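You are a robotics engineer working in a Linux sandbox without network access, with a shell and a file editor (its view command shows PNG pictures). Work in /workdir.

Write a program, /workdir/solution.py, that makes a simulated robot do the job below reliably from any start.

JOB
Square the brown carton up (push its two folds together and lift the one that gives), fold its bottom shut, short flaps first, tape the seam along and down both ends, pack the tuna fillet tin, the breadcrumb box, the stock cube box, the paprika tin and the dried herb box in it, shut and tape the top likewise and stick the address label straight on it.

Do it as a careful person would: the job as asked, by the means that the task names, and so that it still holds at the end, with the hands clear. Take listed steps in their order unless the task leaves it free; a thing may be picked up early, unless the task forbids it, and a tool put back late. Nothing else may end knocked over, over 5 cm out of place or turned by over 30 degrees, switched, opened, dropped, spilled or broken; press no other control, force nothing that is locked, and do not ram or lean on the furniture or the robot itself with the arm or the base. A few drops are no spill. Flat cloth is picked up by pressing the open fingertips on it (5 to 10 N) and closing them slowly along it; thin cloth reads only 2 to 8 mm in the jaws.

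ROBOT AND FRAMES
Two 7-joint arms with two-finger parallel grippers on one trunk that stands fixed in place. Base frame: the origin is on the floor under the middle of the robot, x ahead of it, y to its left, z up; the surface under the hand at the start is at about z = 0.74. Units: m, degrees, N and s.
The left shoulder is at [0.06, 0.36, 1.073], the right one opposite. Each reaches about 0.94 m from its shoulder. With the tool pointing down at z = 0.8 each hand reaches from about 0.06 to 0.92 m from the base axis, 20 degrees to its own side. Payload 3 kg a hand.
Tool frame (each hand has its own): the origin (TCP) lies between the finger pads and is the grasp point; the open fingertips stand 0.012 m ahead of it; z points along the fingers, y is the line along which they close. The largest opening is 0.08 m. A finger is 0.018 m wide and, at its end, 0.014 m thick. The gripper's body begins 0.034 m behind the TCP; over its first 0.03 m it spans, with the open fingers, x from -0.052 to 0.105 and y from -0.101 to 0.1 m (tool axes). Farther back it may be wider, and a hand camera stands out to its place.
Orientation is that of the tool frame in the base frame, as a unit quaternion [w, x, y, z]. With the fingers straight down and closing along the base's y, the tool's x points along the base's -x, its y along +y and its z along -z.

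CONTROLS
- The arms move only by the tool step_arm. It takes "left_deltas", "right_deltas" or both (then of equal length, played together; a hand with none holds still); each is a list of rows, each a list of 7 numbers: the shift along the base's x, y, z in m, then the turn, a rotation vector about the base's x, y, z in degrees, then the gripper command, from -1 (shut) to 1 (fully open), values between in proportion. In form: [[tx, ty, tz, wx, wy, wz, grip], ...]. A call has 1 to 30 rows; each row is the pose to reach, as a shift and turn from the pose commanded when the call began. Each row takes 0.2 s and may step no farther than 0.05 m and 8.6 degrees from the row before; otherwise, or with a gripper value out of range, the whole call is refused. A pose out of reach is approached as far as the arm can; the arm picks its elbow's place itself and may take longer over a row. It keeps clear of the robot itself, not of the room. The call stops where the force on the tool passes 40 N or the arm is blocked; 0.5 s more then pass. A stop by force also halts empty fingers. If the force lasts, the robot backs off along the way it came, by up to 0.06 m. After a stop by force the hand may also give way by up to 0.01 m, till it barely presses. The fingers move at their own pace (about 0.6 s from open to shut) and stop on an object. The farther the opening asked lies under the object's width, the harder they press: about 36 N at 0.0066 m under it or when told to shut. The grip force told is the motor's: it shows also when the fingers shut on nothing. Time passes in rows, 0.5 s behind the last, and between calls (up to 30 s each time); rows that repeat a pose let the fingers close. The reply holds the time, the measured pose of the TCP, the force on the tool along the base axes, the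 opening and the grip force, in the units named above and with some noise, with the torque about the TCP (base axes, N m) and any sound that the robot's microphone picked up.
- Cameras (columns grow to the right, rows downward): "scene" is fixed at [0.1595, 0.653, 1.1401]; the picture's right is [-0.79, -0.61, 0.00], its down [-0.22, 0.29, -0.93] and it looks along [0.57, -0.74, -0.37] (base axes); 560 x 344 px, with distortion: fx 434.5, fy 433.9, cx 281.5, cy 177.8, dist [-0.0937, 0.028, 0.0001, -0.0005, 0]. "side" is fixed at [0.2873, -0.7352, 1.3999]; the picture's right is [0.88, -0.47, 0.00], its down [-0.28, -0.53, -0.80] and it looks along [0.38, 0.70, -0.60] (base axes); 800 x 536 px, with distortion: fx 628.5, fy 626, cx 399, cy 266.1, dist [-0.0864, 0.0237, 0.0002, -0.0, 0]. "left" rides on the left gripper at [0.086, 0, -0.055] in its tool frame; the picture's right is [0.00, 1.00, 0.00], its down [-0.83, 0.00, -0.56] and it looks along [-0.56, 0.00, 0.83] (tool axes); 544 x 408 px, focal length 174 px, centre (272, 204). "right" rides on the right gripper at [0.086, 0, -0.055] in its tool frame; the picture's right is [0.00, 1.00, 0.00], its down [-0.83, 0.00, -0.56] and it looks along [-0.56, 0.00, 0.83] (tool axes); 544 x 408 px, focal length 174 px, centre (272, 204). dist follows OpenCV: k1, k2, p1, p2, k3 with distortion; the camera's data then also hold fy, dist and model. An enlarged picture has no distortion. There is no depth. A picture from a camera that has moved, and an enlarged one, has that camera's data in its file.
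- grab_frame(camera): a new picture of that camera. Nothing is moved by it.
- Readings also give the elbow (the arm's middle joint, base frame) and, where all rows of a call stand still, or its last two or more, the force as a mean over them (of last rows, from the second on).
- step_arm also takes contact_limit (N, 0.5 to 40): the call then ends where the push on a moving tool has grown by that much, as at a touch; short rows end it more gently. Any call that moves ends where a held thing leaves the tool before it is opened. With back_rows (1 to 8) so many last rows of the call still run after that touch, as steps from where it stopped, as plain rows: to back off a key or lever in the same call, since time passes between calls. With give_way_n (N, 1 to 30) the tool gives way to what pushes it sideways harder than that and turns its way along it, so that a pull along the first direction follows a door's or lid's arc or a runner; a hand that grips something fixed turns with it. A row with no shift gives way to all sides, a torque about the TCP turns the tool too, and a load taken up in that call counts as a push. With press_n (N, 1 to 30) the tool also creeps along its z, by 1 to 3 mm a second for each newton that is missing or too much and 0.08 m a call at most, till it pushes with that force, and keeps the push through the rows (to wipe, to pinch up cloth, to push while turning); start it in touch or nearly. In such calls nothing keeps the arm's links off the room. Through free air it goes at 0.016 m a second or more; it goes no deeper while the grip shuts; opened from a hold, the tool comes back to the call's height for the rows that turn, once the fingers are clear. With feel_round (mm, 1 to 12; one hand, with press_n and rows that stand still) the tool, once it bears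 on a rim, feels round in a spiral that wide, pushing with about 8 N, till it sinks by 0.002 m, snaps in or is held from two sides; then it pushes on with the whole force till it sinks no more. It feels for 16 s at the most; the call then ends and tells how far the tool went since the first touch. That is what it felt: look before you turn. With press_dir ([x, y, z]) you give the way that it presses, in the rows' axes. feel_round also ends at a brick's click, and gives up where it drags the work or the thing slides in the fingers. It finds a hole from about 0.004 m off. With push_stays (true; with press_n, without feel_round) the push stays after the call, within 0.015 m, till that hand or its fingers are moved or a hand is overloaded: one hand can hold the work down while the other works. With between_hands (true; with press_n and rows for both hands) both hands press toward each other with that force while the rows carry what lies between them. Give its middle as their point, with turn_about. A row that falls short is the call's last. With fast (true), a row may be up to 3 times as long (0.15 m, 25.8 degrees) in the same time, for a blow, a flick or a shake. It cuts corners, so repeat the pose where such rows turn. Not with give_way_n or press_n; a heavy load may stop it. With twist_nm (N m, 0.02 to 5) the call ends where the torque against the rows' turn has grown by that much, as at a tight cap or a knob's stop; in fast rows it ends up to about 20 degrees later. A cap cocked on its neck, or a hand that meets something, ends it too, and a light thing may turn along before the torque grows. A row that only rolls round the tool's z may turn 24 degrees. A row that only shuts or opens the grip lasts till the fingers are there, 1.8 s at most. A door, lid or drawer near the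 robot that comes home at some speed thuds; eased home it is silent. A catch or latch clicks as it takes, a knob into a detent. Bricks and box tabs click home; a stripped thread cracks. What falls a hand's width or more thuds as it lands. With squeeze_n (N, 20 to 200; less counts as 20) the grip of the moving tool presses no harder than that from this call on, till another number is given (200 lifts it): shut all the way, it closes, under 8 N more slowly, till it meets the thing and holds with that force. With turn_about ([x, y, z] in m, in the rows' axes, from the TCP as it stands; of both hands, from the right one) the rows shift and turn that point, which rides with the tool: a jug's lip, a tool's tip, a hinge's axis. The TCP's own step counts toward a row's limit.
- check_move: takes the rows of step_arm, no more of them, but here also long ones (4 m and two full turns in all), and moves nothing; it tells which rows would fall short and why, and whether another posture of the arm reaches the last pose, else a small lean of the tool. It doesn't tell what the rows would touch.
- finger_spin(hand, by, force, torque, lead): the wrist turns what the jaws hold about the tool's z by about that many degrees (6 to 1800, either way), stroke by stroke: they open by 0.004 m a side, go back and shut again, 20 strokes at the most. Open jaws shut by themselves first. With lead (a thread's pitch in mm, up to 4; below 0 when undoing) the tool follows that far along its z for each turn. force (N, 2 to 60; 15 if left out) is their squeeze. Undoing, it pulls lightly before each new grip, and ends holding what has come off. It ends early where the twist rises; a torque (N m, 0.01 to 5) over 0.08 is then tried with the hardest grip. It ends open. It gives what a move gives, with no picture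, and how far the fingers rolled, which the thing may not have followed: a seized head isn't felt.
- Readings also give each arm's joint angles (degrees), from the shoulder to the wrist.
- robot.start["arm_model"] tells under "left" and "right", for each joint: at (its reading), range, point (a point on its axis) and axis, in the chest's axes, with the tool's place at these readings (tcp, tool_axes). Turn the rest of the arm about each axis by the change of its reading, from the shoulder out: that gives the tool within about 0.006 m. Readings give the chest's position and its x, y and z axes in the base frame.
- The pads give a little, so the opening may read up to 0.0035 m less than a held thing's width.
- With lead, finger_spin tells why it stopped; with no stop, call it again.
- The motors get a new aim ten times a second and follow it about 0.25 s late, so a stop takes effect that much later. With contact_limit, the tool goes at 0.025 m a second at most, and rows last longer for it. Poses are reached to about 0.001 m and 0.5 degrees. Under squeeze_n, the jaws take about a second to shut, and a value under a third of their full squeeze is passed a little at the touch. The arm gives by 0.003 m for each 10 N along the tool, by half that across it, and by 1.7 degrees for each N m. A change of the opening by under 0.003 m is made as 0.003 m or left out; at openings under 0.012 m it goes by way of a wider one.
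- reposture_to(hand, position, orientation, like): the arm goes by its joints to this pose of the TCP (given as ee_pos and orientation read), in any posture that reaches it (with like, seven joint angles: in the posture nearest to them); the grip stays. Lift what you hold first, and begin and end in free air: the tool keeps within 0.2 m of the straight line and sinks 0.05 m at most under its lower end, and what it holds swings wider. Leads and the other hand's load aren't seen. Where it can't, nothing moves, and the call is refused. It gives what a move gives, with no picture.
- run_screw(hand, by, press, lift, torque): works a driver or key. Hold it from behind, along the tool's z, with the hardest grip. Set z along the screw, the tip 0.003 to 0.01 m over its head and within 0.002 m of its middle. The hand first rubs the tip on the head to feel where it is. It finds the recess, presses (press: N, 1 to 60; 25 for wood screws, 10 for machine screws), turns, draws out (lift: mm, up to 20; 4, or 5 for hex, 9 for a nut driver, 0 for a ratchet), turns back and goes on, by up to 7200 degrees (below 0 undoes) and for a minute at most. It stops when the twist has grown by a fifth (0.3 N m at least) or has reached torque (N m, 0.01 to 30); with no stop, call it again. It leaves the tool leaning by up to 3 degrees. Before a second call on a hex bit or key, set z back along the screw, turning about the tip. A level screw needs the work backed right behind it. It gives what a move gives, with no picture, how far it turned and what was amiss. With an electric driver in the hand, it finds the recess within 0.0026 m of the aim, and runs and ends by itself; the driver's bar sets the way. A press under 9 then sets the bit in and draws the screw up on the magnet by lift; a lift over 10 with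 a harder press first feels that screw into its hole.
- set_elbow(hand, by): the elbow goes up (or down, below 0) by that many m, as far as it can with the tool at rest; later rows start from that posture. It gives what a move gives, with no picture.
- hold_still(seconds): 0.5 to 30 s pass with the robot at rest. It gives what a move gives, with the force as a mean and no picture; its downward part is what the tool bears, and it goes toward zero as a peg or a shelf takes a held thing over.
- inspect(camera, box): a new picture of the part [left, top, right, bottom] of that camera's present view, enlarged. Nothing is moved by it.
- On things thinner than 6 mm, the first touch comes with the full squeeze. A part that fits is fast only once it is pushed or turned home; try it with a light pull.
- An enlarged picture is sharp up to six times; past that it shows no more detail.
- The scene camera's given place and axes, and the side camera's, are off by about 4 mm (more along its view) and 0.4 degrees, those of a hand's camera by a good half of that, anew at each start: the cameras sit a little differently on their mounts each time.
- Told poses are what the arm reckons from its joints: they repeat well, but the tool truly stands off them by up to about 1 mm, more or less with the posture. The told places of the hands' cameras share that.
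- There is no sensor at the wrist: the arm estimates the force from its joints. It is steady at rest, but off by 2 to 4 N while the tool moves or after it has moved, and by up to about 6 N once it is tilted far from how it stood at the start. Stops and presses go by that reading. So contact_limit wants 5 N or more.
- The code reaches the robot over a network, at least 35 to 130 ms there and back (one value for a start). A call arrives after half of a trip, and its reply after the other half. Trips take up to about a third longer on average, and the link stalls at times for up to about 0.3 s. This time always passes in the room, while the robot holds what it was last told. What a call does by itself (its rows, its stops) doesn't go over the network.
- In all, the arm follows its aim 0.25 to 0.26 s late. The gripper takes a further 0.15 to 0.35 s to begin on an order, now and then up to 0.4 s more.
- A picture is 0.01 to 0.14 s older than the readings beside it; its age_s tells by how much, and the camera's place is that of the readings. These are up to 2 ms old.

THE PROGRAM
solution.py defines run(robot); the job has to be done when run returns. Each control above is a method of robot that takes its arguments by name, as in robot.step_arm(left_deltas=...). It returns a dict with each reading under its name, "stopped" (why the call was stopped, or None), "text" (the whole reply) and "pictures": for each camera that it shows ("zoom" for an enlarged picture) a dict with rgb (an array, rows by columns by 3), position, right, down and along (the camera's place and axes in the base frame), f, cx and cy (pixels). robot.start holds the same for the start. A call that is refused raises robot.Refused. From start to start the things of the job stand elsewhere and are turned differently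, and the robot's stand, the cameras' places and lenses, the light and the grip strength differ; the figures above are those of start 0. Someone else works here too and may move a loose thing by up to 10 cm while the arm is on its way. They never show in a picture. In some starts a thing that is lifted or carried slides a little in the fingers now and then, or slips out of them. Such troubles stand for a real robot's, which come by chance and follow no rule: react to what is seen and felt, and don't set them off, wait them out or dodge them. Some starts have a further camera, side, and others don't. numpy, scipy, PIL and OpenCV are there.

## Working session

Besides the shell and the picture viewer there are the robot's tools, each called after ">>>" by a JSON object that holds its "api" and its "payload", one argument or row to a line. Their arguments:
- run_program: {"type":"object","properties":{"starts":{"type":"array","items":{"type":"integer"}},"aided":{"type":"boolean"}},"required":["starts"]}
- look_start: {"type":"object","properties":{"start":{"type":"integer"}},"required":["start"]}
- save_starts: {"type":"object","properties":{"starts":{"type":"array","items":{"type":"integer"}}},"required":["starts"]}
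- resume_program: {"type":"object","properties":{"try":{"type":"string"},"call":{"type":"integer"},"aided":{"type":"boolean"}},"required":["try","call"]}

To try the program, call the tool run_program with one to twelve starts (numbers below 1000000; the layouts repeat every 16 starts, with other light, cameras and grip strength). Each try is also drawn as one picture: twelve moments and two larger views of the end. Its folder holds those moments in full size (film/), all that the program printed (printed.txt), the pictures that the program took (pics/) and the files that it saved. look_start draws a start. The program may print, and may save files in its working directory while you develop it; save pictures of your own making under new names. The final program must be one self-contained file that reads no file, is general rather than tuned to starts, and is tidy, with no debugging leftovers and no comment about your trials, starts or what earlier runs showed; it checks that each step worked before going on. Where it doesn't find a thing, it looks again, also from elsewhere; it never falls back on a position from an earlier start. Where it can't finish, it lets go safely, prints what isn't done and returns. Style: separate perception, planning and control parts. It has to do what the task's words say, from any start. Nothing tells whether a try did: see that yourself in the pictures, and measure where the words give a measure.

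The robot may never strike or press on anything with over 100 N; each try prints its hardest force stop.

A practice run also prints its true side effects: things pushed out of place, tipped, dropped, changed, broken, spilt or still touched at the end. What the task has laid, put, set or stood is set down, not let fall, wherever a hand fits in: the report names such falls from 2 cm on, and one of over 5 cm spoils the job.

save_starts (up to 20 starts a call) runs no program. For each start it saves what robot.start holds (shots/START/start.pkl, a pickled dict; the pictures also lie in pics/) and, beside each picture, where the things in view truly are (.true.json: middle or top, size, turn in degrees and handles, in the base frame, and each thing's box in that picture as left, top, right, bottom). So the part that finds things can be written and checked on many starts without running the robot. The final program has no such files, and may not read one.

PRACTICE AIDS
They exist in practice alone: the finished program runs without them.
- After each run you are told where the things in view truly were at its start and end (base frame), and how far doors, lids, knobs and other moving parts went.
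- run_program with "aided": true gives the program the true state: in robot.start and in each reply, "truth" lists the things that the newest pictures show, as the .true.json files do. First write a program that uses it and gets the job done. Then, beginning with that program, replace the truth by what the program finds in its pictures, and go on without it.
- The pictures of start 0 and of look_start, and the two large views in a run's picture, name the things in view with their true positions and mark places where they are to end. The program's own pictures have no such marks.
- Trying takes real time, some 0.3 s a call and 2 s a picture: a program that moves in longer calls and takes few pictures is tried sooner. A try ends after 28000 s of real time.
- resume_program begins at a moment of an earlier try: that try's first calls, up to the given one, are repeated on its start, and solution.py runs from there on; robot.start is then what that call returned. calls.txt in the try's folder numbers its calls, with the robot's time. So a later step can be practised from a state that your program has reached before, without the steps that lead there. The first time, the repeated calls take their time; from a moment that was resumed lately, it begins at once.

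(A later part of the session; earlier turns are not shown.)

View /workdir/v/a.png

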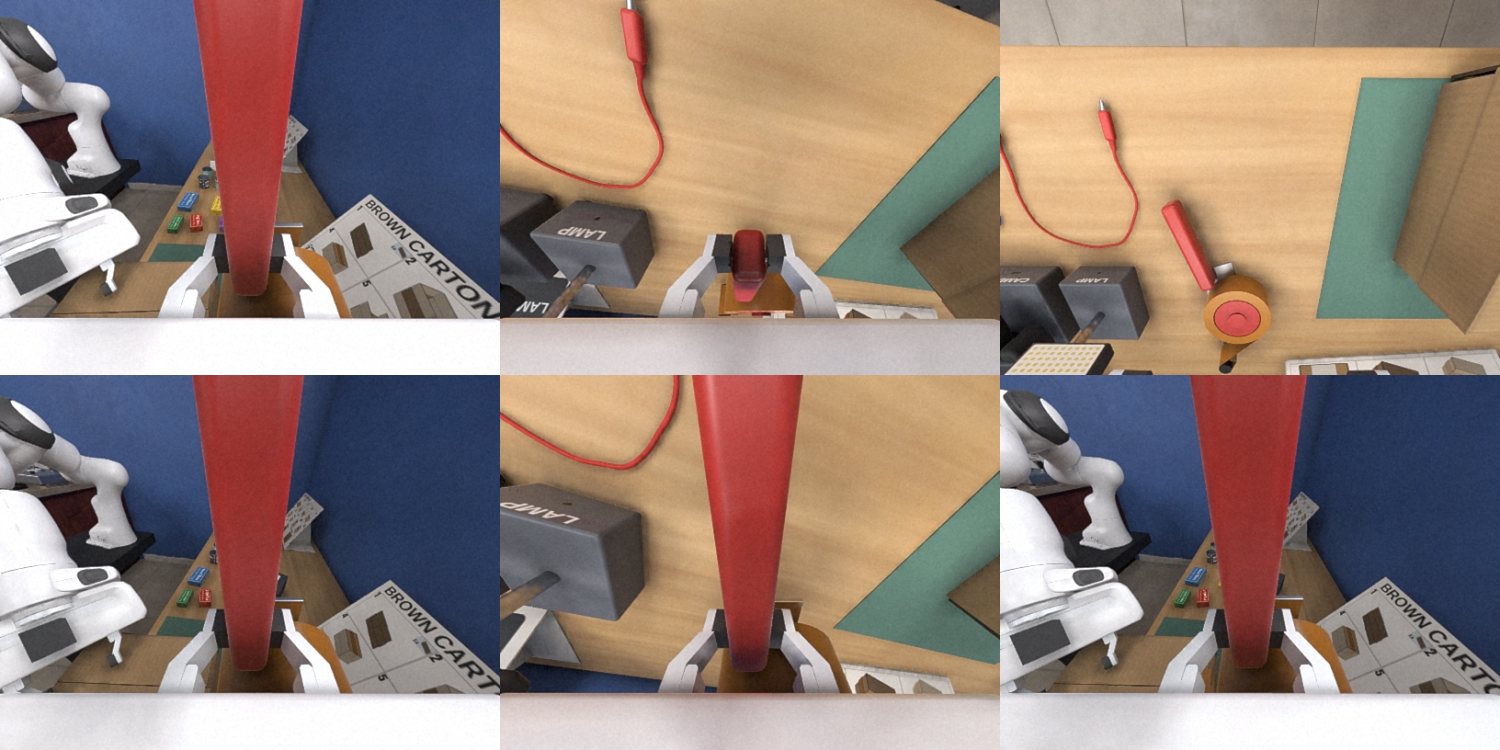

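```bash
cd /workdir; wc -l src/*.py; cat src/a_geometry.py; cat src/c_planning.py
```

```text
  207 src/a_geometry.py
  443 src/b_perception.py
  434 src/c_planning.py
  162 src/d_control.py
  509 src/e_job.py
 1755 total
"""Squares up, folds, tapes, packs, shuts and labels a carton with two arms.

Parts: geometry, perception, planning, control, and the job that joins them.
Lengths are in metres and angles in degrees, in the robot's base frame.
"""
from collections import namedtuple
from contextlib import suppress
from dataclasses import dataclass, replace
from functools import partial
from itertools import product

import cv2
import numpy as np
from scipy.optimize import least_squares
from scipy.spatial.transform import Rotation

# =============================================================================
# Geometry
# =============================================================================

X, Y, Z = np.eye(3)
HANDS = ("left", "right")
SIDE = {"left": 1, "right": -1}

TABLE = 0.740                       # height of the bench
MAT = TABLE + 0.002                 # height of the cutting mat on it
MAT_SIZE = (0.339, 0.409)

BOARD = 0.0035                      # thickness of the cardboard
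LENGTH, WIDTH, DEPTH = 0.220, 0.150, 0.091      # the carton's walls
FLAP = 0.075
WALLS = ("far", "left", "near", "right")        # the short ones are far and near

GOODS = {                           # length, width, height, in packing order
    "tuna fillet tin": (0.100, 0.055, 0.027),
    "breadcrumb box": (0.088, 0.052, 0.032),
    "stock cube box": (0.068, 0.034, 0.024),
    "paprika tin": (0.066, 0.042, 0.030),
    "dried herb box": (0.060, 0.036, 0.026),
}
LABEL = (0.114, 0.076)
LABEL_HEIGHT = TABLE + 0.075        # on its feeder
FEEDER = (0.118, 0.120, 0.075)
ROLL, HUB, ROLLER = 0.054, 0.0368, 0.012        # radii on the tape gun
GUN_TOP = TABLE + 0.050                         # the gun lies on its side
GRIP_FROM_HUB = np.array([-0.073, -0.025, -0.019])
HANDLE_FROM_HUB = np.array([-0.128, -0.025, -0.021])
ROLLER_FROM_GRIP = np.array([0.1765, -0.036, -0.003])


def sin(degrees):
    return np.sin(np.radians(degrees))


def cos(degrees):
    return np.cos(np.radians(degrees))


def unit(vector):
    return np.asarray(vector, float) / np.linalg.norm(vector)


def heading(yaw):
    return np.array([cos(yaw), sin(yaw), 0.0])


def yaw_of(vector):
    return float(np.degrees(np.arctan2(vector[1], vector[0])))


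def wrap(angle, period=360):
    return (angle + period / 2) % period - period / 2


def at_height(point, z):
    return np.array([point[0], point[1], z])


def grid(xs, ys, z):
    return np.stack(np.broadcast_arrays(np.asarray(xs)[:, None], ys, z), axis=-1)


def rotation(axis, degrees):
    return Rotation.from_rotvec(unit(axis) * np.radians(degrees)).as_matrix()


def turn_between(start, end):
    """Rotation vector, in degrees, that takes one orientation to another."""
    return np.degrees(Rotation.from_matrix(end @ start.T).as_rotvec())


def tool_frame(fingers, camera):
    """Orientation with the fingers along one direction and the camera toward another."""
    z = unit(fingers)
    x = unit(camera - z * (camera @ z))
    return np.column_stack([x, np.cross(z, x), z])


def down(yaw=0.0):
    """Fingers straight down; at yaw 0 the camera is on the robot's side."""
    return tool_frame(-Z, -heading(yaw))


def leaning(outward, tilt):
    """Fingers down, with the hand leaning outward and its camera on the outside."""
    return tool_frame(-Z * cos(tilt) - outward * sin(tilt), outward + Z * 1e-3)


CORNERS = np.array(list(product((-1, 1), repeat=3)))


@dataclass(frozen=True)
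class Box:
    """An upright box; its length lies along the heading of its yaw."""
    centre: np.ndarray
    yaw: float
    size: tuple

    @property
    def top(self):
        return self.centre[2] + self.size[2] / 2

    def corners(self):
        return self.centre + (CORNERS * self.size / 2) @ rotation(Z, self.yaw).T

    def distance(self, points):
        """Signed distance from each point to the surface."""
        excess = np.abs((points - self.centre) @ rotation(Z, self.yaw)) - np.array(self.size) / 2
        return np.linalg.norm(np.maximum(excess, 0), axis=-1) + np.minimum(excess.max(axis=-1), 0)


def mat_box(middle):
    return Box(middle, 0, (*MAT_SIZE, 0))


@dataclass(frozen=True)
class Carton:
    """The carton as a tube of four walls, which lies on a long wall or stands on an end."""
    x: float
    y: float
    yaw: float                      # heading of the long walls
    skew: float = 90.0              # angle between long and short walls
    lying: bool = False
    on_flaps: bool = False          # it stands on its open flaps
    flaps: tuple = (0, 0, 0, 0)     # inward fold of the upper flaps, in the order of WALLS

    @property
    def along(self):
        return heading(self.yaw)

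    @property
    def across(self):
        return Z if self.lying else heading(self.yaw + 90)

    @property
    def slant(self):
        """Direction of the short walls."""
        return self.along * cos(self.skew) + self.across * sin(self.skew)

    @property
    def axis(self):
        return heading(self.yaw - 90) if self.lying else Z

    @property
    def centre(self):
        standing = DEPTH / 2 + (FLAP if self.on_flaps else BOARD / 2)
        return np.array([self.x, self.y, MAT + (BOARD + WIDTH / 2 * sin(self.skew) if self.lying else standing)])

    @property
    def lid(self):
        """Middle of the upper face when the flaps are shut."""
        return self.centre + self.axis * (DEPTH + BOARD) / 2

    def wall(self, name):
        """Middle, outward normal, half-length and half-height of a wall, the last two as vectors."""
        sign = 1 if name in ("far", "left") else -1
        if name in ("left", "right"):
            outward = sign * self.across
            inside = self.centre + sign * self.slant * WIDTH / 2
            return inside + outward * BOARD / 2, outward, self.along * LENGTH / 2, self.axis * DEPTH / 2
        outward = sign * (self.along * sin(self.skew) - self.across * cos(self.skew))
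        inside = self.centre + sign * self.along * LENGTH / 2
        return inside + outward * BOARD / 2, outward, self.slant * WIDTH / 2, self.axis * (DEPTH / 2 - BOARD)

    def flap(self, name, fold, end=1):
        """Hinge, direction and outward normal of a flap at this fold."""
        middle, outward, _, height = self.wall(name)
        up = self.axis * end
        return middle + height * end, up * cos(fold) - outward * sin(fold), outward * cos(fold) + up * sin(fold)

    def fold(self, name):
        return self.flaps[WALLS.index(name)]

    def with_folds(self, **folds):
        return replace(self, flaps=tuple(folds.get(name, self.fold(name)) for name in WALLS))

    def panels(self):
        """Each wall and flap as a thin box: its middle and its three half-edges."""
        panels = []
        for name, fold in zip(WALLS, self.flaps):
            middle, outward, length, height = self.wall(name)
            panels.append([middle, length, height, outward * BOARD / 2])
            for end, angle in ((1, fold), (-1, 0 if self.lying or self.on_flaps else 90)):
                hinge, direction, normal = self.flap(name, angle, end)
                panels.append([hinge + direction * FLAP / 2, length - unit(length) * 0.003,
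                               direction * FLAP / 2, normal * BOARD / 2])
        return np.array(panels)


# =============================================================================
# Planning
# =============================================================================

Pose = namedtuple("Pose", "point frame opening", defaults=(None, None, None))   # None: as it was
Transfer = namedtuple("Transfer", "room hand grasp release")

TIP, FINGER = 0.012, 0.009          # the fingertips stand this far ahead, and to either side
OPEN, SHUT = 0.08, 0.0
PLAY = 0.014                        # the fingers open this much wider than what they take
CRUISE = 1.05                       # height at which a hand clears everything
CARRY = 0.90                        # and at which goods pass over the spread flaps
SHOULDERS = {hand: np.array([0.06, 0.36 * SIDE[hand], 1.073]) for hand in HANDS}
END = LENGTH / 2 + BOARD            # from the carton's middle to the outside of an end wall
PINCH = 0.057                       # from a flap's hinge to where it is pinched
FLAT_SKEW = 2
FLAT_HALF = (LENGTH + WIDTH) / 2


def shifted(pose, shift):
    return pose._replace(point=pose.point + shift)


def tip_at(point, frame, edge, opening=None):
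    """The pose that puts one edge of the fingertips (+1: the camera's) on a point."""
    return Pose(point - frame @ [FINGER * edge, 0, TIP], frame, opening)


def attitude(hand, frame):
    """A tool frame as a lean (rotation vector) and a yaw that lies within the wrist's range."""
    axis = np.cross(-Z, frame[:, 2])
    lean = axis / (np.linalg.norm(axis) + 1e-12) * np.arctan2(np.linalg.norm(axis), -frame[2, 2])
    camera = Rotation.from_rotvec(-lean).apply(np.array(frame[:, 0]))
    middle = -50 * SIDE[hand]
    return np.r_[np.degrees(lean), wrap(yaw_of(-camera) - middle) + middle]


def frame_of(lean_and_yaw):
    return Rotation.from_rotvec(np.radians(lean_and_yaw[:3])).as_matrix() @ down(lean_and_yaw[3])


def spare_reach(hand, pose):
    """How much farther the arm could stretch at this pose; below 0 it is out of reach."""
    wrist = pose.point - 0.2104 * pose.frame[:, 2] - SHOULDERS[hand]
    outward_yaw = -SIDE[hand] * attitude(hand, pose.frame)[3]
    if pose.frame[2, 2] < -0.5 and not -SIDE[hand] * yaw_of(wrist) - 145 < outward_yaw < 220:
        return -1.0
    return 0.714 - np.hypot(np.hypot(*wrist[:2]) - 0.088, wrist[2])


def within_reach(hand, pose):
    """The pose, drawn toward the shoulder if it is too far off."""
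    while spare_reach(hand, pose) < 0.005 and pose.point[0] > 0.4:
        pose = shifted(pose, unit(at_height(SHOULDERS[hand] - pose.point, 0)) * 0.01)
    return pose


def hand_points(pose):
    """Points on the fingers, body, camera and wrist."""
    parts = [grid([-FINGER, 0, FINGER], side * (pose.opening / 2 + np.linspace(0, thickness, 3)), z)
             for side in (-1, 1) for z, thickness in ((TIP, 0.014), (0, 0.017), (-0.012, 0.021), (-0.024, 0.026))]
    for z in (-0.034, -0.06, -0.09):
        parts += [grid([-0.035, 0, 0.035], np.linspace(-0.102, 0.102, 11), z), grid([-0.052], [-0.045, 0, 0.045], z),
                  grid([0.055, 0.08, 0.108], [-0.025, 0, 0.025], min(z, -0.048))]
    parts += [grid([-0.05, 0, 0.05], [-0.05, 0, 0.05], z) for z in (-0.13, -0.18)]
    return pose.point + np.concatenate([part.reshape(-1, 3) for part in parts]) @ pose.frame.T


def clearance(points, obstacles):
    return min(obstacle.distance(points).min() for obstacle in obstacles)


def solid_points(box, count=7):
    shares = np.linspace(-0.5, 0.5, count)
    return box.centre + (grid(shares, shares, 0).reshape(-1, 3) * box.size) @ rotation(Z, box.yaw).T


def gun_boxes(gun):
    turn = rotation(Z, gun.yaw)
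    rolls = [Box(gun.hub - Z * 0.022, gun.yaw + 30 * k, (2 * ROLL * cos(15), ROLL * 0.55, 0.056)) for k in range(6)]
    return rolls + [Box(gun.hub + turn @ HANDLE_FROM_HUB, gun.yaw, (0.13, 0.02, 0.03))]


def label_boxes(label):
    feeder = at_height(label.centre + heading(label.yaw) * 0.024, TABLE + FEEDER[2] / 2)
    return [Box(feeder, label.yaw, FEEDER), replace(label, size=(*LABEL, 0.012))]


def carton_boxes(carton):
    """The open carton with its long flaps spread flat and its short flaps upright."""
    return [Box(carton.centre + Z * FLAP / 2, carton.yaw, (2 * END, WIDTH + 2 * BOARD, DEPTH + FLAP)),
            Box(carton.lid, carton.yaw, (LENGTH, WIDTH + 2 * FLAP + 2 * BOARD, 0.02))]


def parked(hand):
    return Pose(np.array([0.64, 0.62 * SIDE[hand], CRUISE + 0.03]), down(-40 * SIDE[hand]))


def above(hand, x, y):
    """A pose that looks down on the bench ahead of this point."""
    return within_reach(hand, Pose(np.array([x, y, CRUISE]), down(), OPEN))


def beside(hand, spot):
    """A pose that looks at the carton from the hand's own side."""
    return within_reach(hand, Pose(at_height(spot + Y * SIDE[hand] * 0.17, 1.11), leaning(Y * SIDE[hand], 20), OPEN))


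def work_spot(mat):
    """Where the carton is folded: on the mat, as far as the left arm reaches."""
    return np.array([mat[0] - 0.062, max(mat[1] - 0.015, -0.315), MAT])


# ---- squaring up ----------------------------------------------------------------------------------

class Squaring:
    """Poses of the two hands that push the folds of the flat carton together and raise the right one."""

    def __init__(self, flat):
        self.flat, self.along = flat, flat.along
        self.left_fold = at_height(flat.centre, MAT) - flat.along * FLAT_HALF
        right_fold = self.left_fold + flat.along * 2 * FLAT_HALF
        self.pivot = right_fold + Z * 0.0088 - self.rising(FLAT_SKEW) * WIDTH   # the groove is 8.8 mm up
        for self.slide in np.arange(0.125, 0.03, -0.005):
            self.reach = min(spare_reach("left", self.left(angle, 0.004)) for angle in range(24, 85, 6))
            if self.reach > 0.004:
                break

    def rising(self, angle):
        return self.along * cos(angle) + Z * sin(angle)

    def slid(self, angle):
        """The left hand pushes the carton on as it rises, to get room for leaning its camera down."""
        return self.along * self.slide * np.clip((cos(20) - cos(angle)) / (cos(20) - cos(84)), 0, 1)

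    def left(self, angle, push):
        tilt = np.interp(angle, (50, 84), (7, 26))
        height = np.interp(angle, (16, 24), (0.0025, 0.0045)) + 2 * FINGER * sin(tilt)
        point = self.left_fold + self.slid(angle) + self.along * push + Z * height
        return tip_at(point, leaning(-self.along, tilt), -1, 0.04)

    def right(self, angle, push, press=0.0):
        frame = tool_frame(-Z * cos(20) - self.along * sin(20), -self.along)
        point = self.pivot + self.slid(angle) + self.rising(angle) * (WIDTH - press) - self.along * push
        return tip_at(point, frame, 1, 0.04)

    def both(self, angle, push, press=0.0):
        return {"left": self.left(angle, push), "right": self.right(angle, push, press)}

    def result(self, skew):
        centre = self.left_fold + self.slid(84) + self.along * (LENGTH + WIDTH * cos(skew)) / 2
        return replace(self.flat, x=centre[0], y=centre[1], skew=skew)


def squaring_merit(flat, mat, obstacles):
    """How much room and reach the hands have for squaring a flat carton that lies here."""
    path = Squaring(flat)
    poses = [*path.both(FLAT_SKEW, -0.013).values(), *(path.left(angle, 0) for angle in (66, 72, 84))]
    sheet = Box(flat.centre + Z * 0.006, flat.yaw, (2 * FLAT_HALF, DEPTH + 2 * FLAP, 0))
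    points = np.concatenate([solid_points(sheet, 15), *map(hand_points, poses)])
    return min(clearance(points, obstacles), 0.012) + 3 * min(path.reach, 0.004) + 0.02 * path.slide \
        - 0.03 * abs(flat.x - mat[0] + 0.055) - 0.02 * abs(flat.y - mat[1])


def plan_squaring(mat, obstacles):
    """Where the flat carton should lie."""
    return max((Carton(mat[0] + dx, mat[1] + dy, -90, FLAT_SKEW, lying=True)
                for dx in (-0.085, -0.07, -0.055, -0.04) for dy in np.arange(-0.05, 0.051, 0.005)),
               key=partial(squaring_merit, mat=mat, obstacles=obstacles))


def sliding(flat, goal, mat, height):
    """Poses that slide the flat carton to the goal. It turns only while it slides, so the way may be a detour."""
    turn, way = goal.yaw - flat.yaw, np.linalg.norm(goal.centre - flat.centre)
    midway = (flat.centre + goal.centre) / 2
    midway[0] = min(midway[0] + np.sqrt(max((0.005 * turn) ** 2 - way ** 2, 0)) / 2, max(mat[0], midway[0]))
    return [Pose(at_height(point, height), down(flat.yaw + 90 + share * turn)) for point, share in ((midway, 0.53), (goal.centre, 1.06))]


def upper_hinge(carton):
    """The middle of the hinge of the upper flap that faces the robot, on the lying carton."""
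    return carton.centre + carton.slant * WIDTH / 2 + carton.axis * DEPTH / 2 + Z * BOARD / 2


def pinch(carton, hinge, pitch):
    """The fingers on that flap's tip, pointing at its hinge and this far from straight down."""
    frame = tool_frame(-carton.axis * sin(pitch) - Z * cos(pitch), carton.along)
    return Pose(hinge - frame[:, 2] * PINCH, frame)


def standing_up(carton):
    """Poses that tip the lying carton up over its far lower edge and draw it in while lifting it."""
    edge = at_height(carton.centre - carton.axis * (DEPTH / 2 + FLAP), MAT)
    poses = []
    for angle in range(10, 91, 10):
        lift = np.interp(angle, (0, 20, 90), (0, 0.012, 0.045))
        hinge = edge + rotation(-carton.along, angle) @ (upper_hinge(carton) - edge) + carton.axis * 0.2 * angle / 90
        poses.append(pinch(carton, hinge + Z * lift, min(60, 90 - angle)))
    return poses


def standing(carton):
    """The pinch on the right flap of the carton as it stands."""
    hinge, direction, normal = carton.flap("right", 0)
    return Pose(hinge + direction * PINCH, down(carton.yaw))


# ---- flaps ----------------------------------------------------------------------------------------

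def spreading(carton, hand, angle, radius, gap=0.0):
    """Fingers on the inner face of the hand's long flap, which stands this far outward."""
    tilt = 28 if hand == "left" else 20
    hinge, direction, normal = carton.flap(hand, -angle)
    point = hinge + direction * radius - normal * (BOARD / 2 + gap)
    return tip_at(point, leaning(carton.wall(hand)[1], tilt), 1 if angle < 90 - tilt else -1, 0.05)


def folding_short(carton, name, angle):
    """Shut fingers on the tip of a short flap; they bear down on it, as a push would slide the carton."""
    hinge, direction, normal = carton.flap(name, angle)
    inward = -carton.wall(name)[1]
    closing = unit(inward + carton.along * np.sign(inward @ carton.along))
    point = hinge + direction * np.interp(angle, (90, 100), (FLAP, 0.054)) + normal * BOARD / 2 + carton.slant * 0.02
    point += inward * np.interp(angle, (90, 100), (0, 0.014)) + Z * (TIP - np.interp(angle, (15, 35), (0.0025, 0)))
    return Pose(point, tool_frame(-Z, -carton.across + closing * (carton.across @ closing)), SHUT)


def holding_short(carton):
    """The open right hand on both short flaps, between their tips and clear of the left flap."""
    tips = [hinge + direction * FLAP for hinge, direction, _ in
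            (carton.flap(name, carton.fold(name)) for name in ("near", "far"))]
    point = at_height(np.mean(tips, axis=0) - carton.slant * 0.04, carton.lid[2] + TIP - 0.0025)
    return Pose(point, down(carton.yaw + 90), OPEN)


def folding_long(carton, hand, angle, offset=0.0):
    """Fingers on the outer face of the hand's long flap."""
    hinge, direction, normal = carton.flap(hand, angle)
    gap = BOARD / 2 + max(0, 2 * FINGER * sin(angle - 45))
    return tip_at(hinge + direction * 0.06 + normal * gap + carton.along * offset,
                  leaning(carton.wall(hand)[1], 45), -1, 0.06)


def on_lid(carton, along, across, height, turn=0):
    """The left fingertips on the shut flaps; turned by 45 degrees, they straddle the seam."""
    point = carton.lid + carton.along * along + carton.across * across + Z * height
    return tip_at(point, rotation(Z, turn) @ leaning(carton.across, 45), 1, 0.06)


# ---- tape gun -------------------------------------------------------------------------------------

def gun_grasp(gun):
    return Pose(gun.hub + rotation(Z, gun.yaw) @ GRIP_FROM_HUB, down(gun.yaw), 0.05)


def seated(pose, seat):
    """The pose that puts a gun which has shifted in the fingers where this pose would put one that has not."""
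    frame = pose.frame @ rotation(Y, -seat.sag)
    return pose._replace(point=pose.point - frame[:, 2] * seat.sink, frame=frame)


def gun_swing(carton):
    """Where the gun has room to swing between lying level and hanging."""
    return np.array([0.6, carton.y - 0.17, carton.lid[2] + 0.21])


def rolling(carton, along, height, lean):
    """The gun hanging over the seam, its roller here from the lid's middle, its head leaning ahead."""
    ahead = carton.along * sin(lean) - Z * cos(lean)
    gun = np.column_stack([ahead, np.cross(-carton.across, ahead), -carton.across])
    return Pose(carton.lid + carton.along * along + Z * height - gun @ ROLLER_FROM_GRIP, gun @ down())


# ---- turning over ---------------------------------------------------------------------------------

def clamping(point, yaw, roll, gap):
    """Both hands on the long walls at either side of a point, rolled about the line between them."""
    across = heading(yaw + 90)
    poses = {}
    for hand in HANDS:
        outward = across * SIDE[hand]
        frame = rotation(across, roll) @ tool_frame(-Z * cos(65) - outward * sin(65), Z)
        poses[hand] = tip_at(point + outward * (WIDTH / 2 + BOARD + gap), frame, 1, 0.06)
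    return poses


# ---- packing --------------------------------------------------------------------------------------

# Where each thing goes: its middle along and across the carton, its turn, and the height of its underside.
STOWAGE = dict(zip(GOODS, ((0.054, 0, 0, 0), (-0.053, 0, 0, 0), (0, -0.051, 0, 0),
                           (0, -0.010, 90, 0.032), (0, 0.051, 0, 0))))


def stowed(name, carton):
    along, across, turn, height = STOWAGE[name]
    size = GOODS[name]
    middle = carton.centre + carton.along * along + carton.across * across
    return Box(at_height(middle, MAT + 2 * BOARD + height + size[2] / 2), carton.yaw + turn, size)


def peering(carton, frame):
    """The upright hand with its camera over the middle of the carton."""
    return Pose(carton.lid + Z * 0.12 - frame[:, 0] * 0.075, frame)


def carried(grasp, box, goal):
    """Where a grasp ends up when its box is taken to the goal."""
    turn = rotation(Z, goal.yaw - box.yaw)
    return Pose(goal.centre + turn @ (grasp.point - box.centre), turn @ grasp.frame, grasp.opening)


def grasps_of(box, leans, offsets):
    for quarter, lean, offset in product(range(4), leans, offsets):
        yaw, width = box.yaw + 90 * quarter, box.size[1 - quarter % 2]
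        if width < OPEN - 0.01 and abs(offset) < box.size[quarter % 2] / 2 - 0.012:
            point = at_height(box.centre + heading(yaw) * offset, box.top - 0.001 - 0.003 * abs(sin(lean)))
            yield Pose(point, rotation(heading(yaw + 90), lean) @ down(yaw), width + PLAY)


def room_for(hand, pose, obstacles):
    """The least clearance of a hand that comes in along its fingers; below 0 it does not fit or reach."""
    back = -pose.frame[:, 2]
    reach = min(spare_reach(hand, shifted(pose, shift)) for shift in (0, back * 0.06, at_height([0, 0], 0.9 - pose.point[2])))
    if reach < 0.004:
        return reach - 0.004
    points = hand_points(pose)
    return min(clearance(points + back * np.arange(0, 0.1, 0.015)[:, None, None], obstacles),
               points[:, 2].min() - MAT, 0.012)


def releases_in(carton, name, grasp, box):
    """Upright poses that let the thing go over its place, as deep as the hand fits between the flaps."""
    for half_turn in (0, 180):
        goal = stowed(name, carton)
        pose = carried(grasp, box, replace(goal, yaw=goal.yaw + half_turn))
        pose = pose._replace(point=at_height(pose.point, max(pose.point[2] + 0.001, carton.lid[2] - 0.032)))
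        if np.abs((hand_points(pose) - carton.centre) @ carton.along).max() < LENGTH / 2 - 0.003:
            yield pose


def best_of(plans):
    """The plan that leaves the most room, if any leaves some."""
    return max((plan for plan in plans if plan.room > 0), key=lambda plan: plan.room, default=None)


def packings(name, box, carton, obstacles):
    """Ways to take a thing straight into the carton."""
    for hand, grasp in product(HANDS, grasps_of(box, (0,), (0, 0.006, -0.006, 0.012))):
        for release in releases_in(carton, name, grasp, box):
            if spare_reach(hand, shifted(release, Z * 0.14)) > 0:
                off_centre = np.linalg.norm((grasp.point - box.centre)[:2])
                yield Transfer(room_for(hand, grasp, obstacles) - 0.1 * off_centre, hand, grasp, release)


def ranked(poses, obstacles):
    """Those of these poses that a hand can take, roomy and upright ones first."""
    rated = [(room_for(hand, pose, obstacles) - 0.02 * (1 + pose.frame[2, 2]), hand, pose)
             for pose in poses for hand in HANDS]
    return sorted((entry for entry in rated if entry[0] > 0), key=lambda entry: -entry[0])


def relays(name, box, carton, obstacles):
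    """Ways to set a thing down on a free spot from where it can be packed."""
    grasps = ranked(grasps_of(box, (0, 18, -18, 35, -35), (0, 0.012, -0.012)), obstacles)[:12]
    spots = [replace(box, centre=at_height([x, y], box.centre[2]), yaw=yaw) for yaw in (0, 90)
             for x in np.arange(0.565, 0.8, 0.03) for y in carton.y + np.arange(0.2, 0.5, 0.03)]
    spots = sorted(spots, key=lambda spot: -min(clearance(solid_points(spot, 3), obstacles), 0.06))
    for spot in spots[:40] if grasps else ():
        onward = best_of(packings(name, spot, carton, obstacles))
        if onward and clearance(solid_points(spot), obstacles) > 0.012:
            for (room, hand, grasp), half_turn in product(grasps, (0, 180)):
                release = carried(grasp, box, replace(spot, yaw=spot.yaw + half_turn))
                yield Transfer(min(room, onward.room, room_for(hand, release, obstacles)), hand, grasp, release)


def presses_on(box):
    leans = [np.zeros(3)] + [heading(direction) * tilt for direction in range(0, 360, 45) for tilt in (12, 24, 36)]
    for lean, yaw in product(leans, range(0, 360, 30)):
        frame = frame_of([*lean, yaw])
        lowest = [*-np.sign(frame[2, :2].round(2)) * (FINGER, 0.012), TIP]
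        yield Pose(at_height(box.centre, box.top) - frame @ lowest, frame, SHUT)


def drags(box, obstacles):
    """Ways to slide a thing, under the fingertips, to where it can be grasped."""
    presses = ranked(presses_on(box), obstacles)[:12]
    least = min(clearance(solid_points(box), obstacles) - 0.002, 0.006)
    for distance, direction in product((0.025, 0.05, 0.08), range(0, 360, 30)) if presses else ():
        path = np.outer(np.linspace(0.25, 1, 4), heading(direction) * distance)
        goal = replace(box, centre=box.centre + path[-1])
        if goal.centre[0] > 0.54 and clearance(solid_points(box) + path[:, None], obstacles) > least:
            for onward, _, _ in ranked(grasps_of(goal, (0, 18, -18), (0,)), obstacles)[:1]:
                for room, hand, press in presses:
                    rooms = [room, onward] + [room_for(hand, shifted(press, shift), obstacles) for shift in path[1::2]]
                    yield Transfer(min(rooms), hand, press, shifted(press, path[-1]))


def plan_packing(name, box, carton, obstacles):
    """The next move for a thing, as its kind and its poses: the most direct one that leaves fair room."""
    fallback = (None, None)
    for kind, plans in (("pack", packings(name, box, carton, obstacles)), ("relay", relays(name, box, carton, obstacles)),
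                        ("drag", drags(box, obstacles))):
        plan = best_of(plans)
        if plan and plan.room > 0.004:
            return kind, plan
        if plan and (fallback[1] is None or plan.room > fallback[1].room):
            fallback = kind, plan
    return fallback


# ---- label ----------------------------------------------------------------------------------------

def label_frame(yaw, pitch):
    """One finger over the label and one under it, pointing along it and down by the pitch."""
    return tool_frame(heading(yaw) * cos(pitch) - Z * sin(pitch), heading(yaw + 90))


def label_grasp(label):
    frame = label_frame(label.yaw, 32)
    tips = label.centre - heading(label.yaw) * (LABEL[0] / 2 - 0.014) + Z * 0.007
    return Pose(tips - frame[:, 2] * TIP, frame, 0.025)


def label_place(carton):
    return carton.lid + carton.across * 0.033


def laying_label(carton):
    """Poses that set the label's free end down and roll the rest on after it."""
    return [Pose(label_place(carton) + carton.along * along + Z * height, label_frame(carton.yaw, 45))
            for along, height in ((-0.012, 0.1), (-0.012, 0.09), (-0.016, 0.08), (-0.03, 0.065),
                                  (-0.042, 0.045), (-0.05, 0.034))]
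```

```bash
cd /workdir; cat src/d_control.py
```

```text
# =============================================================================
# Control
# =============================================================================

BRISK, GENTLE = 0.04, 0.02                          # metres a row, through free air
EASY_POSTURE = [0, 18, -25, 98, 8, 67, -58]         # joint angles of a parked arm


class Stalled(Exception):
    """A step did not go as it should."""


def expect(condition, complaint):
    if not condition:
        raise Stalled(complaint)


class Arms:
    """Takes the hands through poses and keeps their latest readings."""

    def __init__(self, robot):
        self.robot, self.reading, self.heard = robot, robot.start, ""
        self.aim = {hand: self.pose(hand) for hand in HANDS}
        self.adrift = set()         # hands whose commanded pose is only roughly known

    def pose(self, hand):
        frame = Rotation.from_quat(np.roll(self.reading[f"{hand}_orientation"], -1)).as_matrix()
        return Pose(np.array(self.reading[f"{hand}_ee_pos"]), frame, self.reading[f"{hand}_opening"])

    def force(self, hand):
        return np.array(self.reading[f"{hand}_wrist_force"])

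    def move(self, hand, *poses, **options):
        return self.move_both(*({hand: pose} for pose in poses), **options)

    def shift(self, hand, *shifts, **options):
        return self.move(hand, *(shifted(self.aim[hand], shift) for shift in shifts), **options)

    def grip(self, hand, opening):
        self.move(hand, Pose(opening=opening), rest=4, step=0.01)
        return self.pose(hand).opening

    def move_both(self, *stages, step=BRISK, turn=7.5, rest=0, **options):
        """Go through stages of poses by hand; tells whether a touch that was asked for ended the move."""
        rows = self.rows(stages, step, turn)
        rows += rows[-1:] * rest
        self.heard = ""
        while rows:
            count = next((i for i, row in enumerate(rows[:30]) for hand, pose in row.items()
                          if np.linalg.norm(turn_between(self.aim[hand].frame, pose.frame)) > 160), 30)
            if self.play(rows[:count], options):
                return True
            rows = rows[count:]
        if step >= BRISK and not options:
            for hand in self.adrift & set(stages[0]):
                self.take_measured(hand)
                self.adrift.remove(hand)
        return False

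    def rows(self, stages, step, turn):
        now, rows = {hand: self.aim[hand] for hand in stages[0]}, []
        for stage in stages:
            goal = {hand: Pose(*(old if new is None else new for old, new in zip(now[hand], stage[hand]))) for hand in now}
            spans = {hand: np.array([np.r_[pose.point, attitude(hand, pose.frame)] for pose in (now[hand], goal[hand])])
                     for hand in now}
            count = int(max(max(np.linalg.norm(change[:3]) / step, (np.linalg.norm(change[3:6]) + abs(change[6])) / turn)
                            for change in (end - start for start, end in spans.values())) + 0.999) or 1
            for index in range(1, count + 1):
                between = {hand: start + (end - start) * index / count for hand, (start, end) in spans.items()}
                rows.append({hand: Pose(values[:3], frame_of(values[3:]), goal[hand].opening)
                             for hand, values in between.items()})
            now = goal
        return rows

    def play(self, rows, options):
        deltas = {f"{hand}_deltas": [[*map(float, row[hand].point - self.aim[hand].point),
                                      *map(float, turn_between(self.aim[hand].frame, row[hand].frame)),
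                                      float(np.clip(2 * row[hand].opening / OPEN - 1, -1, 1))] for row in rows]
                  for hand in rows[0]}
        try:
            self.reading = self.robot.step_arm(**deltas, **options)
        except self.robot.Refused as refusal:
            raise Stalled(f"a move was refused: {refusal}")
        text, stopped = self.reading["text"], self.reading["stopped"]
        self.heard += "".join(line for line in text.splitlines() if line.startswith("heard"))
        self.aim.update(rows[-1])
        short = "out of reach" in text and any(
            np.linalg.norm(self.pose(hand).point - self.aim[hand].point) > 0.004 for hand in rows[0])
        if stopped or short or "press_n" in options:
            for hand in rows[0]:
                self.take_measured(hand)
        if stopped or "out of reach" in text or "press_n" in options:
            self.adrift.update(rows[0])
        expect(not short, "a pose was out of reach")
        expect(not stopped or "contact_limit" in options, stopped)
        return bool(stopped)

    def park(self, hand):
        """Take a hand out of the way, and its arm back to an easy posture if the shoulder has swung round."""
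        self.travel({hand: parked(hand)})
        joints = self.reading[f"{hand}_joint angles"]
        if joints[1] < 0 or max(abs(joints[0]), abs(joints[2]), abs(joints[4])) > 75:
            point, frame, _ = self.aim[hand]
            self.reading = self.robot.reposture_to(
                hand=hand, position=point.tolist(), orientation=np.roll(Rotation.from_matrix(frame).as_quat(), 1).tolist(),
                like=EASY_POSTURE)
            self.take_measured(hand)

    def back_off(self, hand):
        """Draw a hand back from whatever it touches."""
        back = -self.aim[hand].frame[:, 2]
        if self.aim[hand].point[2] < CRUISE - 0.03:
            self.shift(hand, back * 0.01 + Z * 0.005, back * 0.07 + Z * 0.03, step=0.02)

    def take_measured(self, hand):
        self.aim[hand] = self.pose(hand)._replace(opening=self.aim[hand].opening)

    def travel(self, goals, height=CRUISE):
        """Up to a height that clears what stands about, across, and down to these poses by hand."""
        def rising(hand):
            point = self.aim[hand].point
            return Pose(at_height(point, max(point[2], height)))

        self.move_both({hand: rising(hand) for hand in goals},
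                       {hand: goal._replace(point=at_height(goal.point, max(goal.point[2], height)))
                        for hand, goal in goals.items()}, goals)


class Eyes:
    """Takes pictures with the cameras on the hands."""
    FINGER_ROW = 0.6        # share of the picture's height that lies above the fingers

    def __init__(self, arms):
        self.arms = arms
        self.mounts = {hand: np.zeros(6) for hand in HANDS}
        self.gains, self.first = {}, {}

    def wide(self, hand):
        picture = self.arms.robot.grab_frame(camera=hand)["pictures"][hand]
        if hand not in self.gains:
            self.gains[hand] = white_balance(picture)
        view = View(picture, self.gains[hand], self.mounts[hand])
        self.first.setdefault(hand, (view, self.arms.pose(hand)))
        return view

    def zoom(self, hand, points, margin=0.0):
        """An enlarged picture that takes in these points and a margin round them."""
        if hand not in self.first:
            self.wide(hand)
        (view, then), now = self.first[hand], self.arms.pose(hand)
        points = (points[:, None] + CORNERS * [margin, margin, 0]).reshape(-1, 3)
        pixels = view.pixels(then.point + (points - now.point) @ now.frame @ then.frame.T)
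        full = np.array(view.shape[::-1])
        low, high = np.clip([pixels.min(axis=0) - 6, pixels.max(axis=0) + 6], 0, full)
        size = full * np.clip(np.max((high - low) / full), 1 / 5, 1)
        corner = (low + high - size) / 2
        corner[1] = min(corner[1], max(high[1], self.FINGER_ROW * full[1]) - size[1])
        corner = np.clip(corner, 0, full - size)
        box = [int(round(value)) for value in (*corner, *(corner + size))]
        return View(self.arms.robot.inspect(camera=hand, box=box)["pictures"]["zoom"], self.gains[hand], self.mounts[hand])
```

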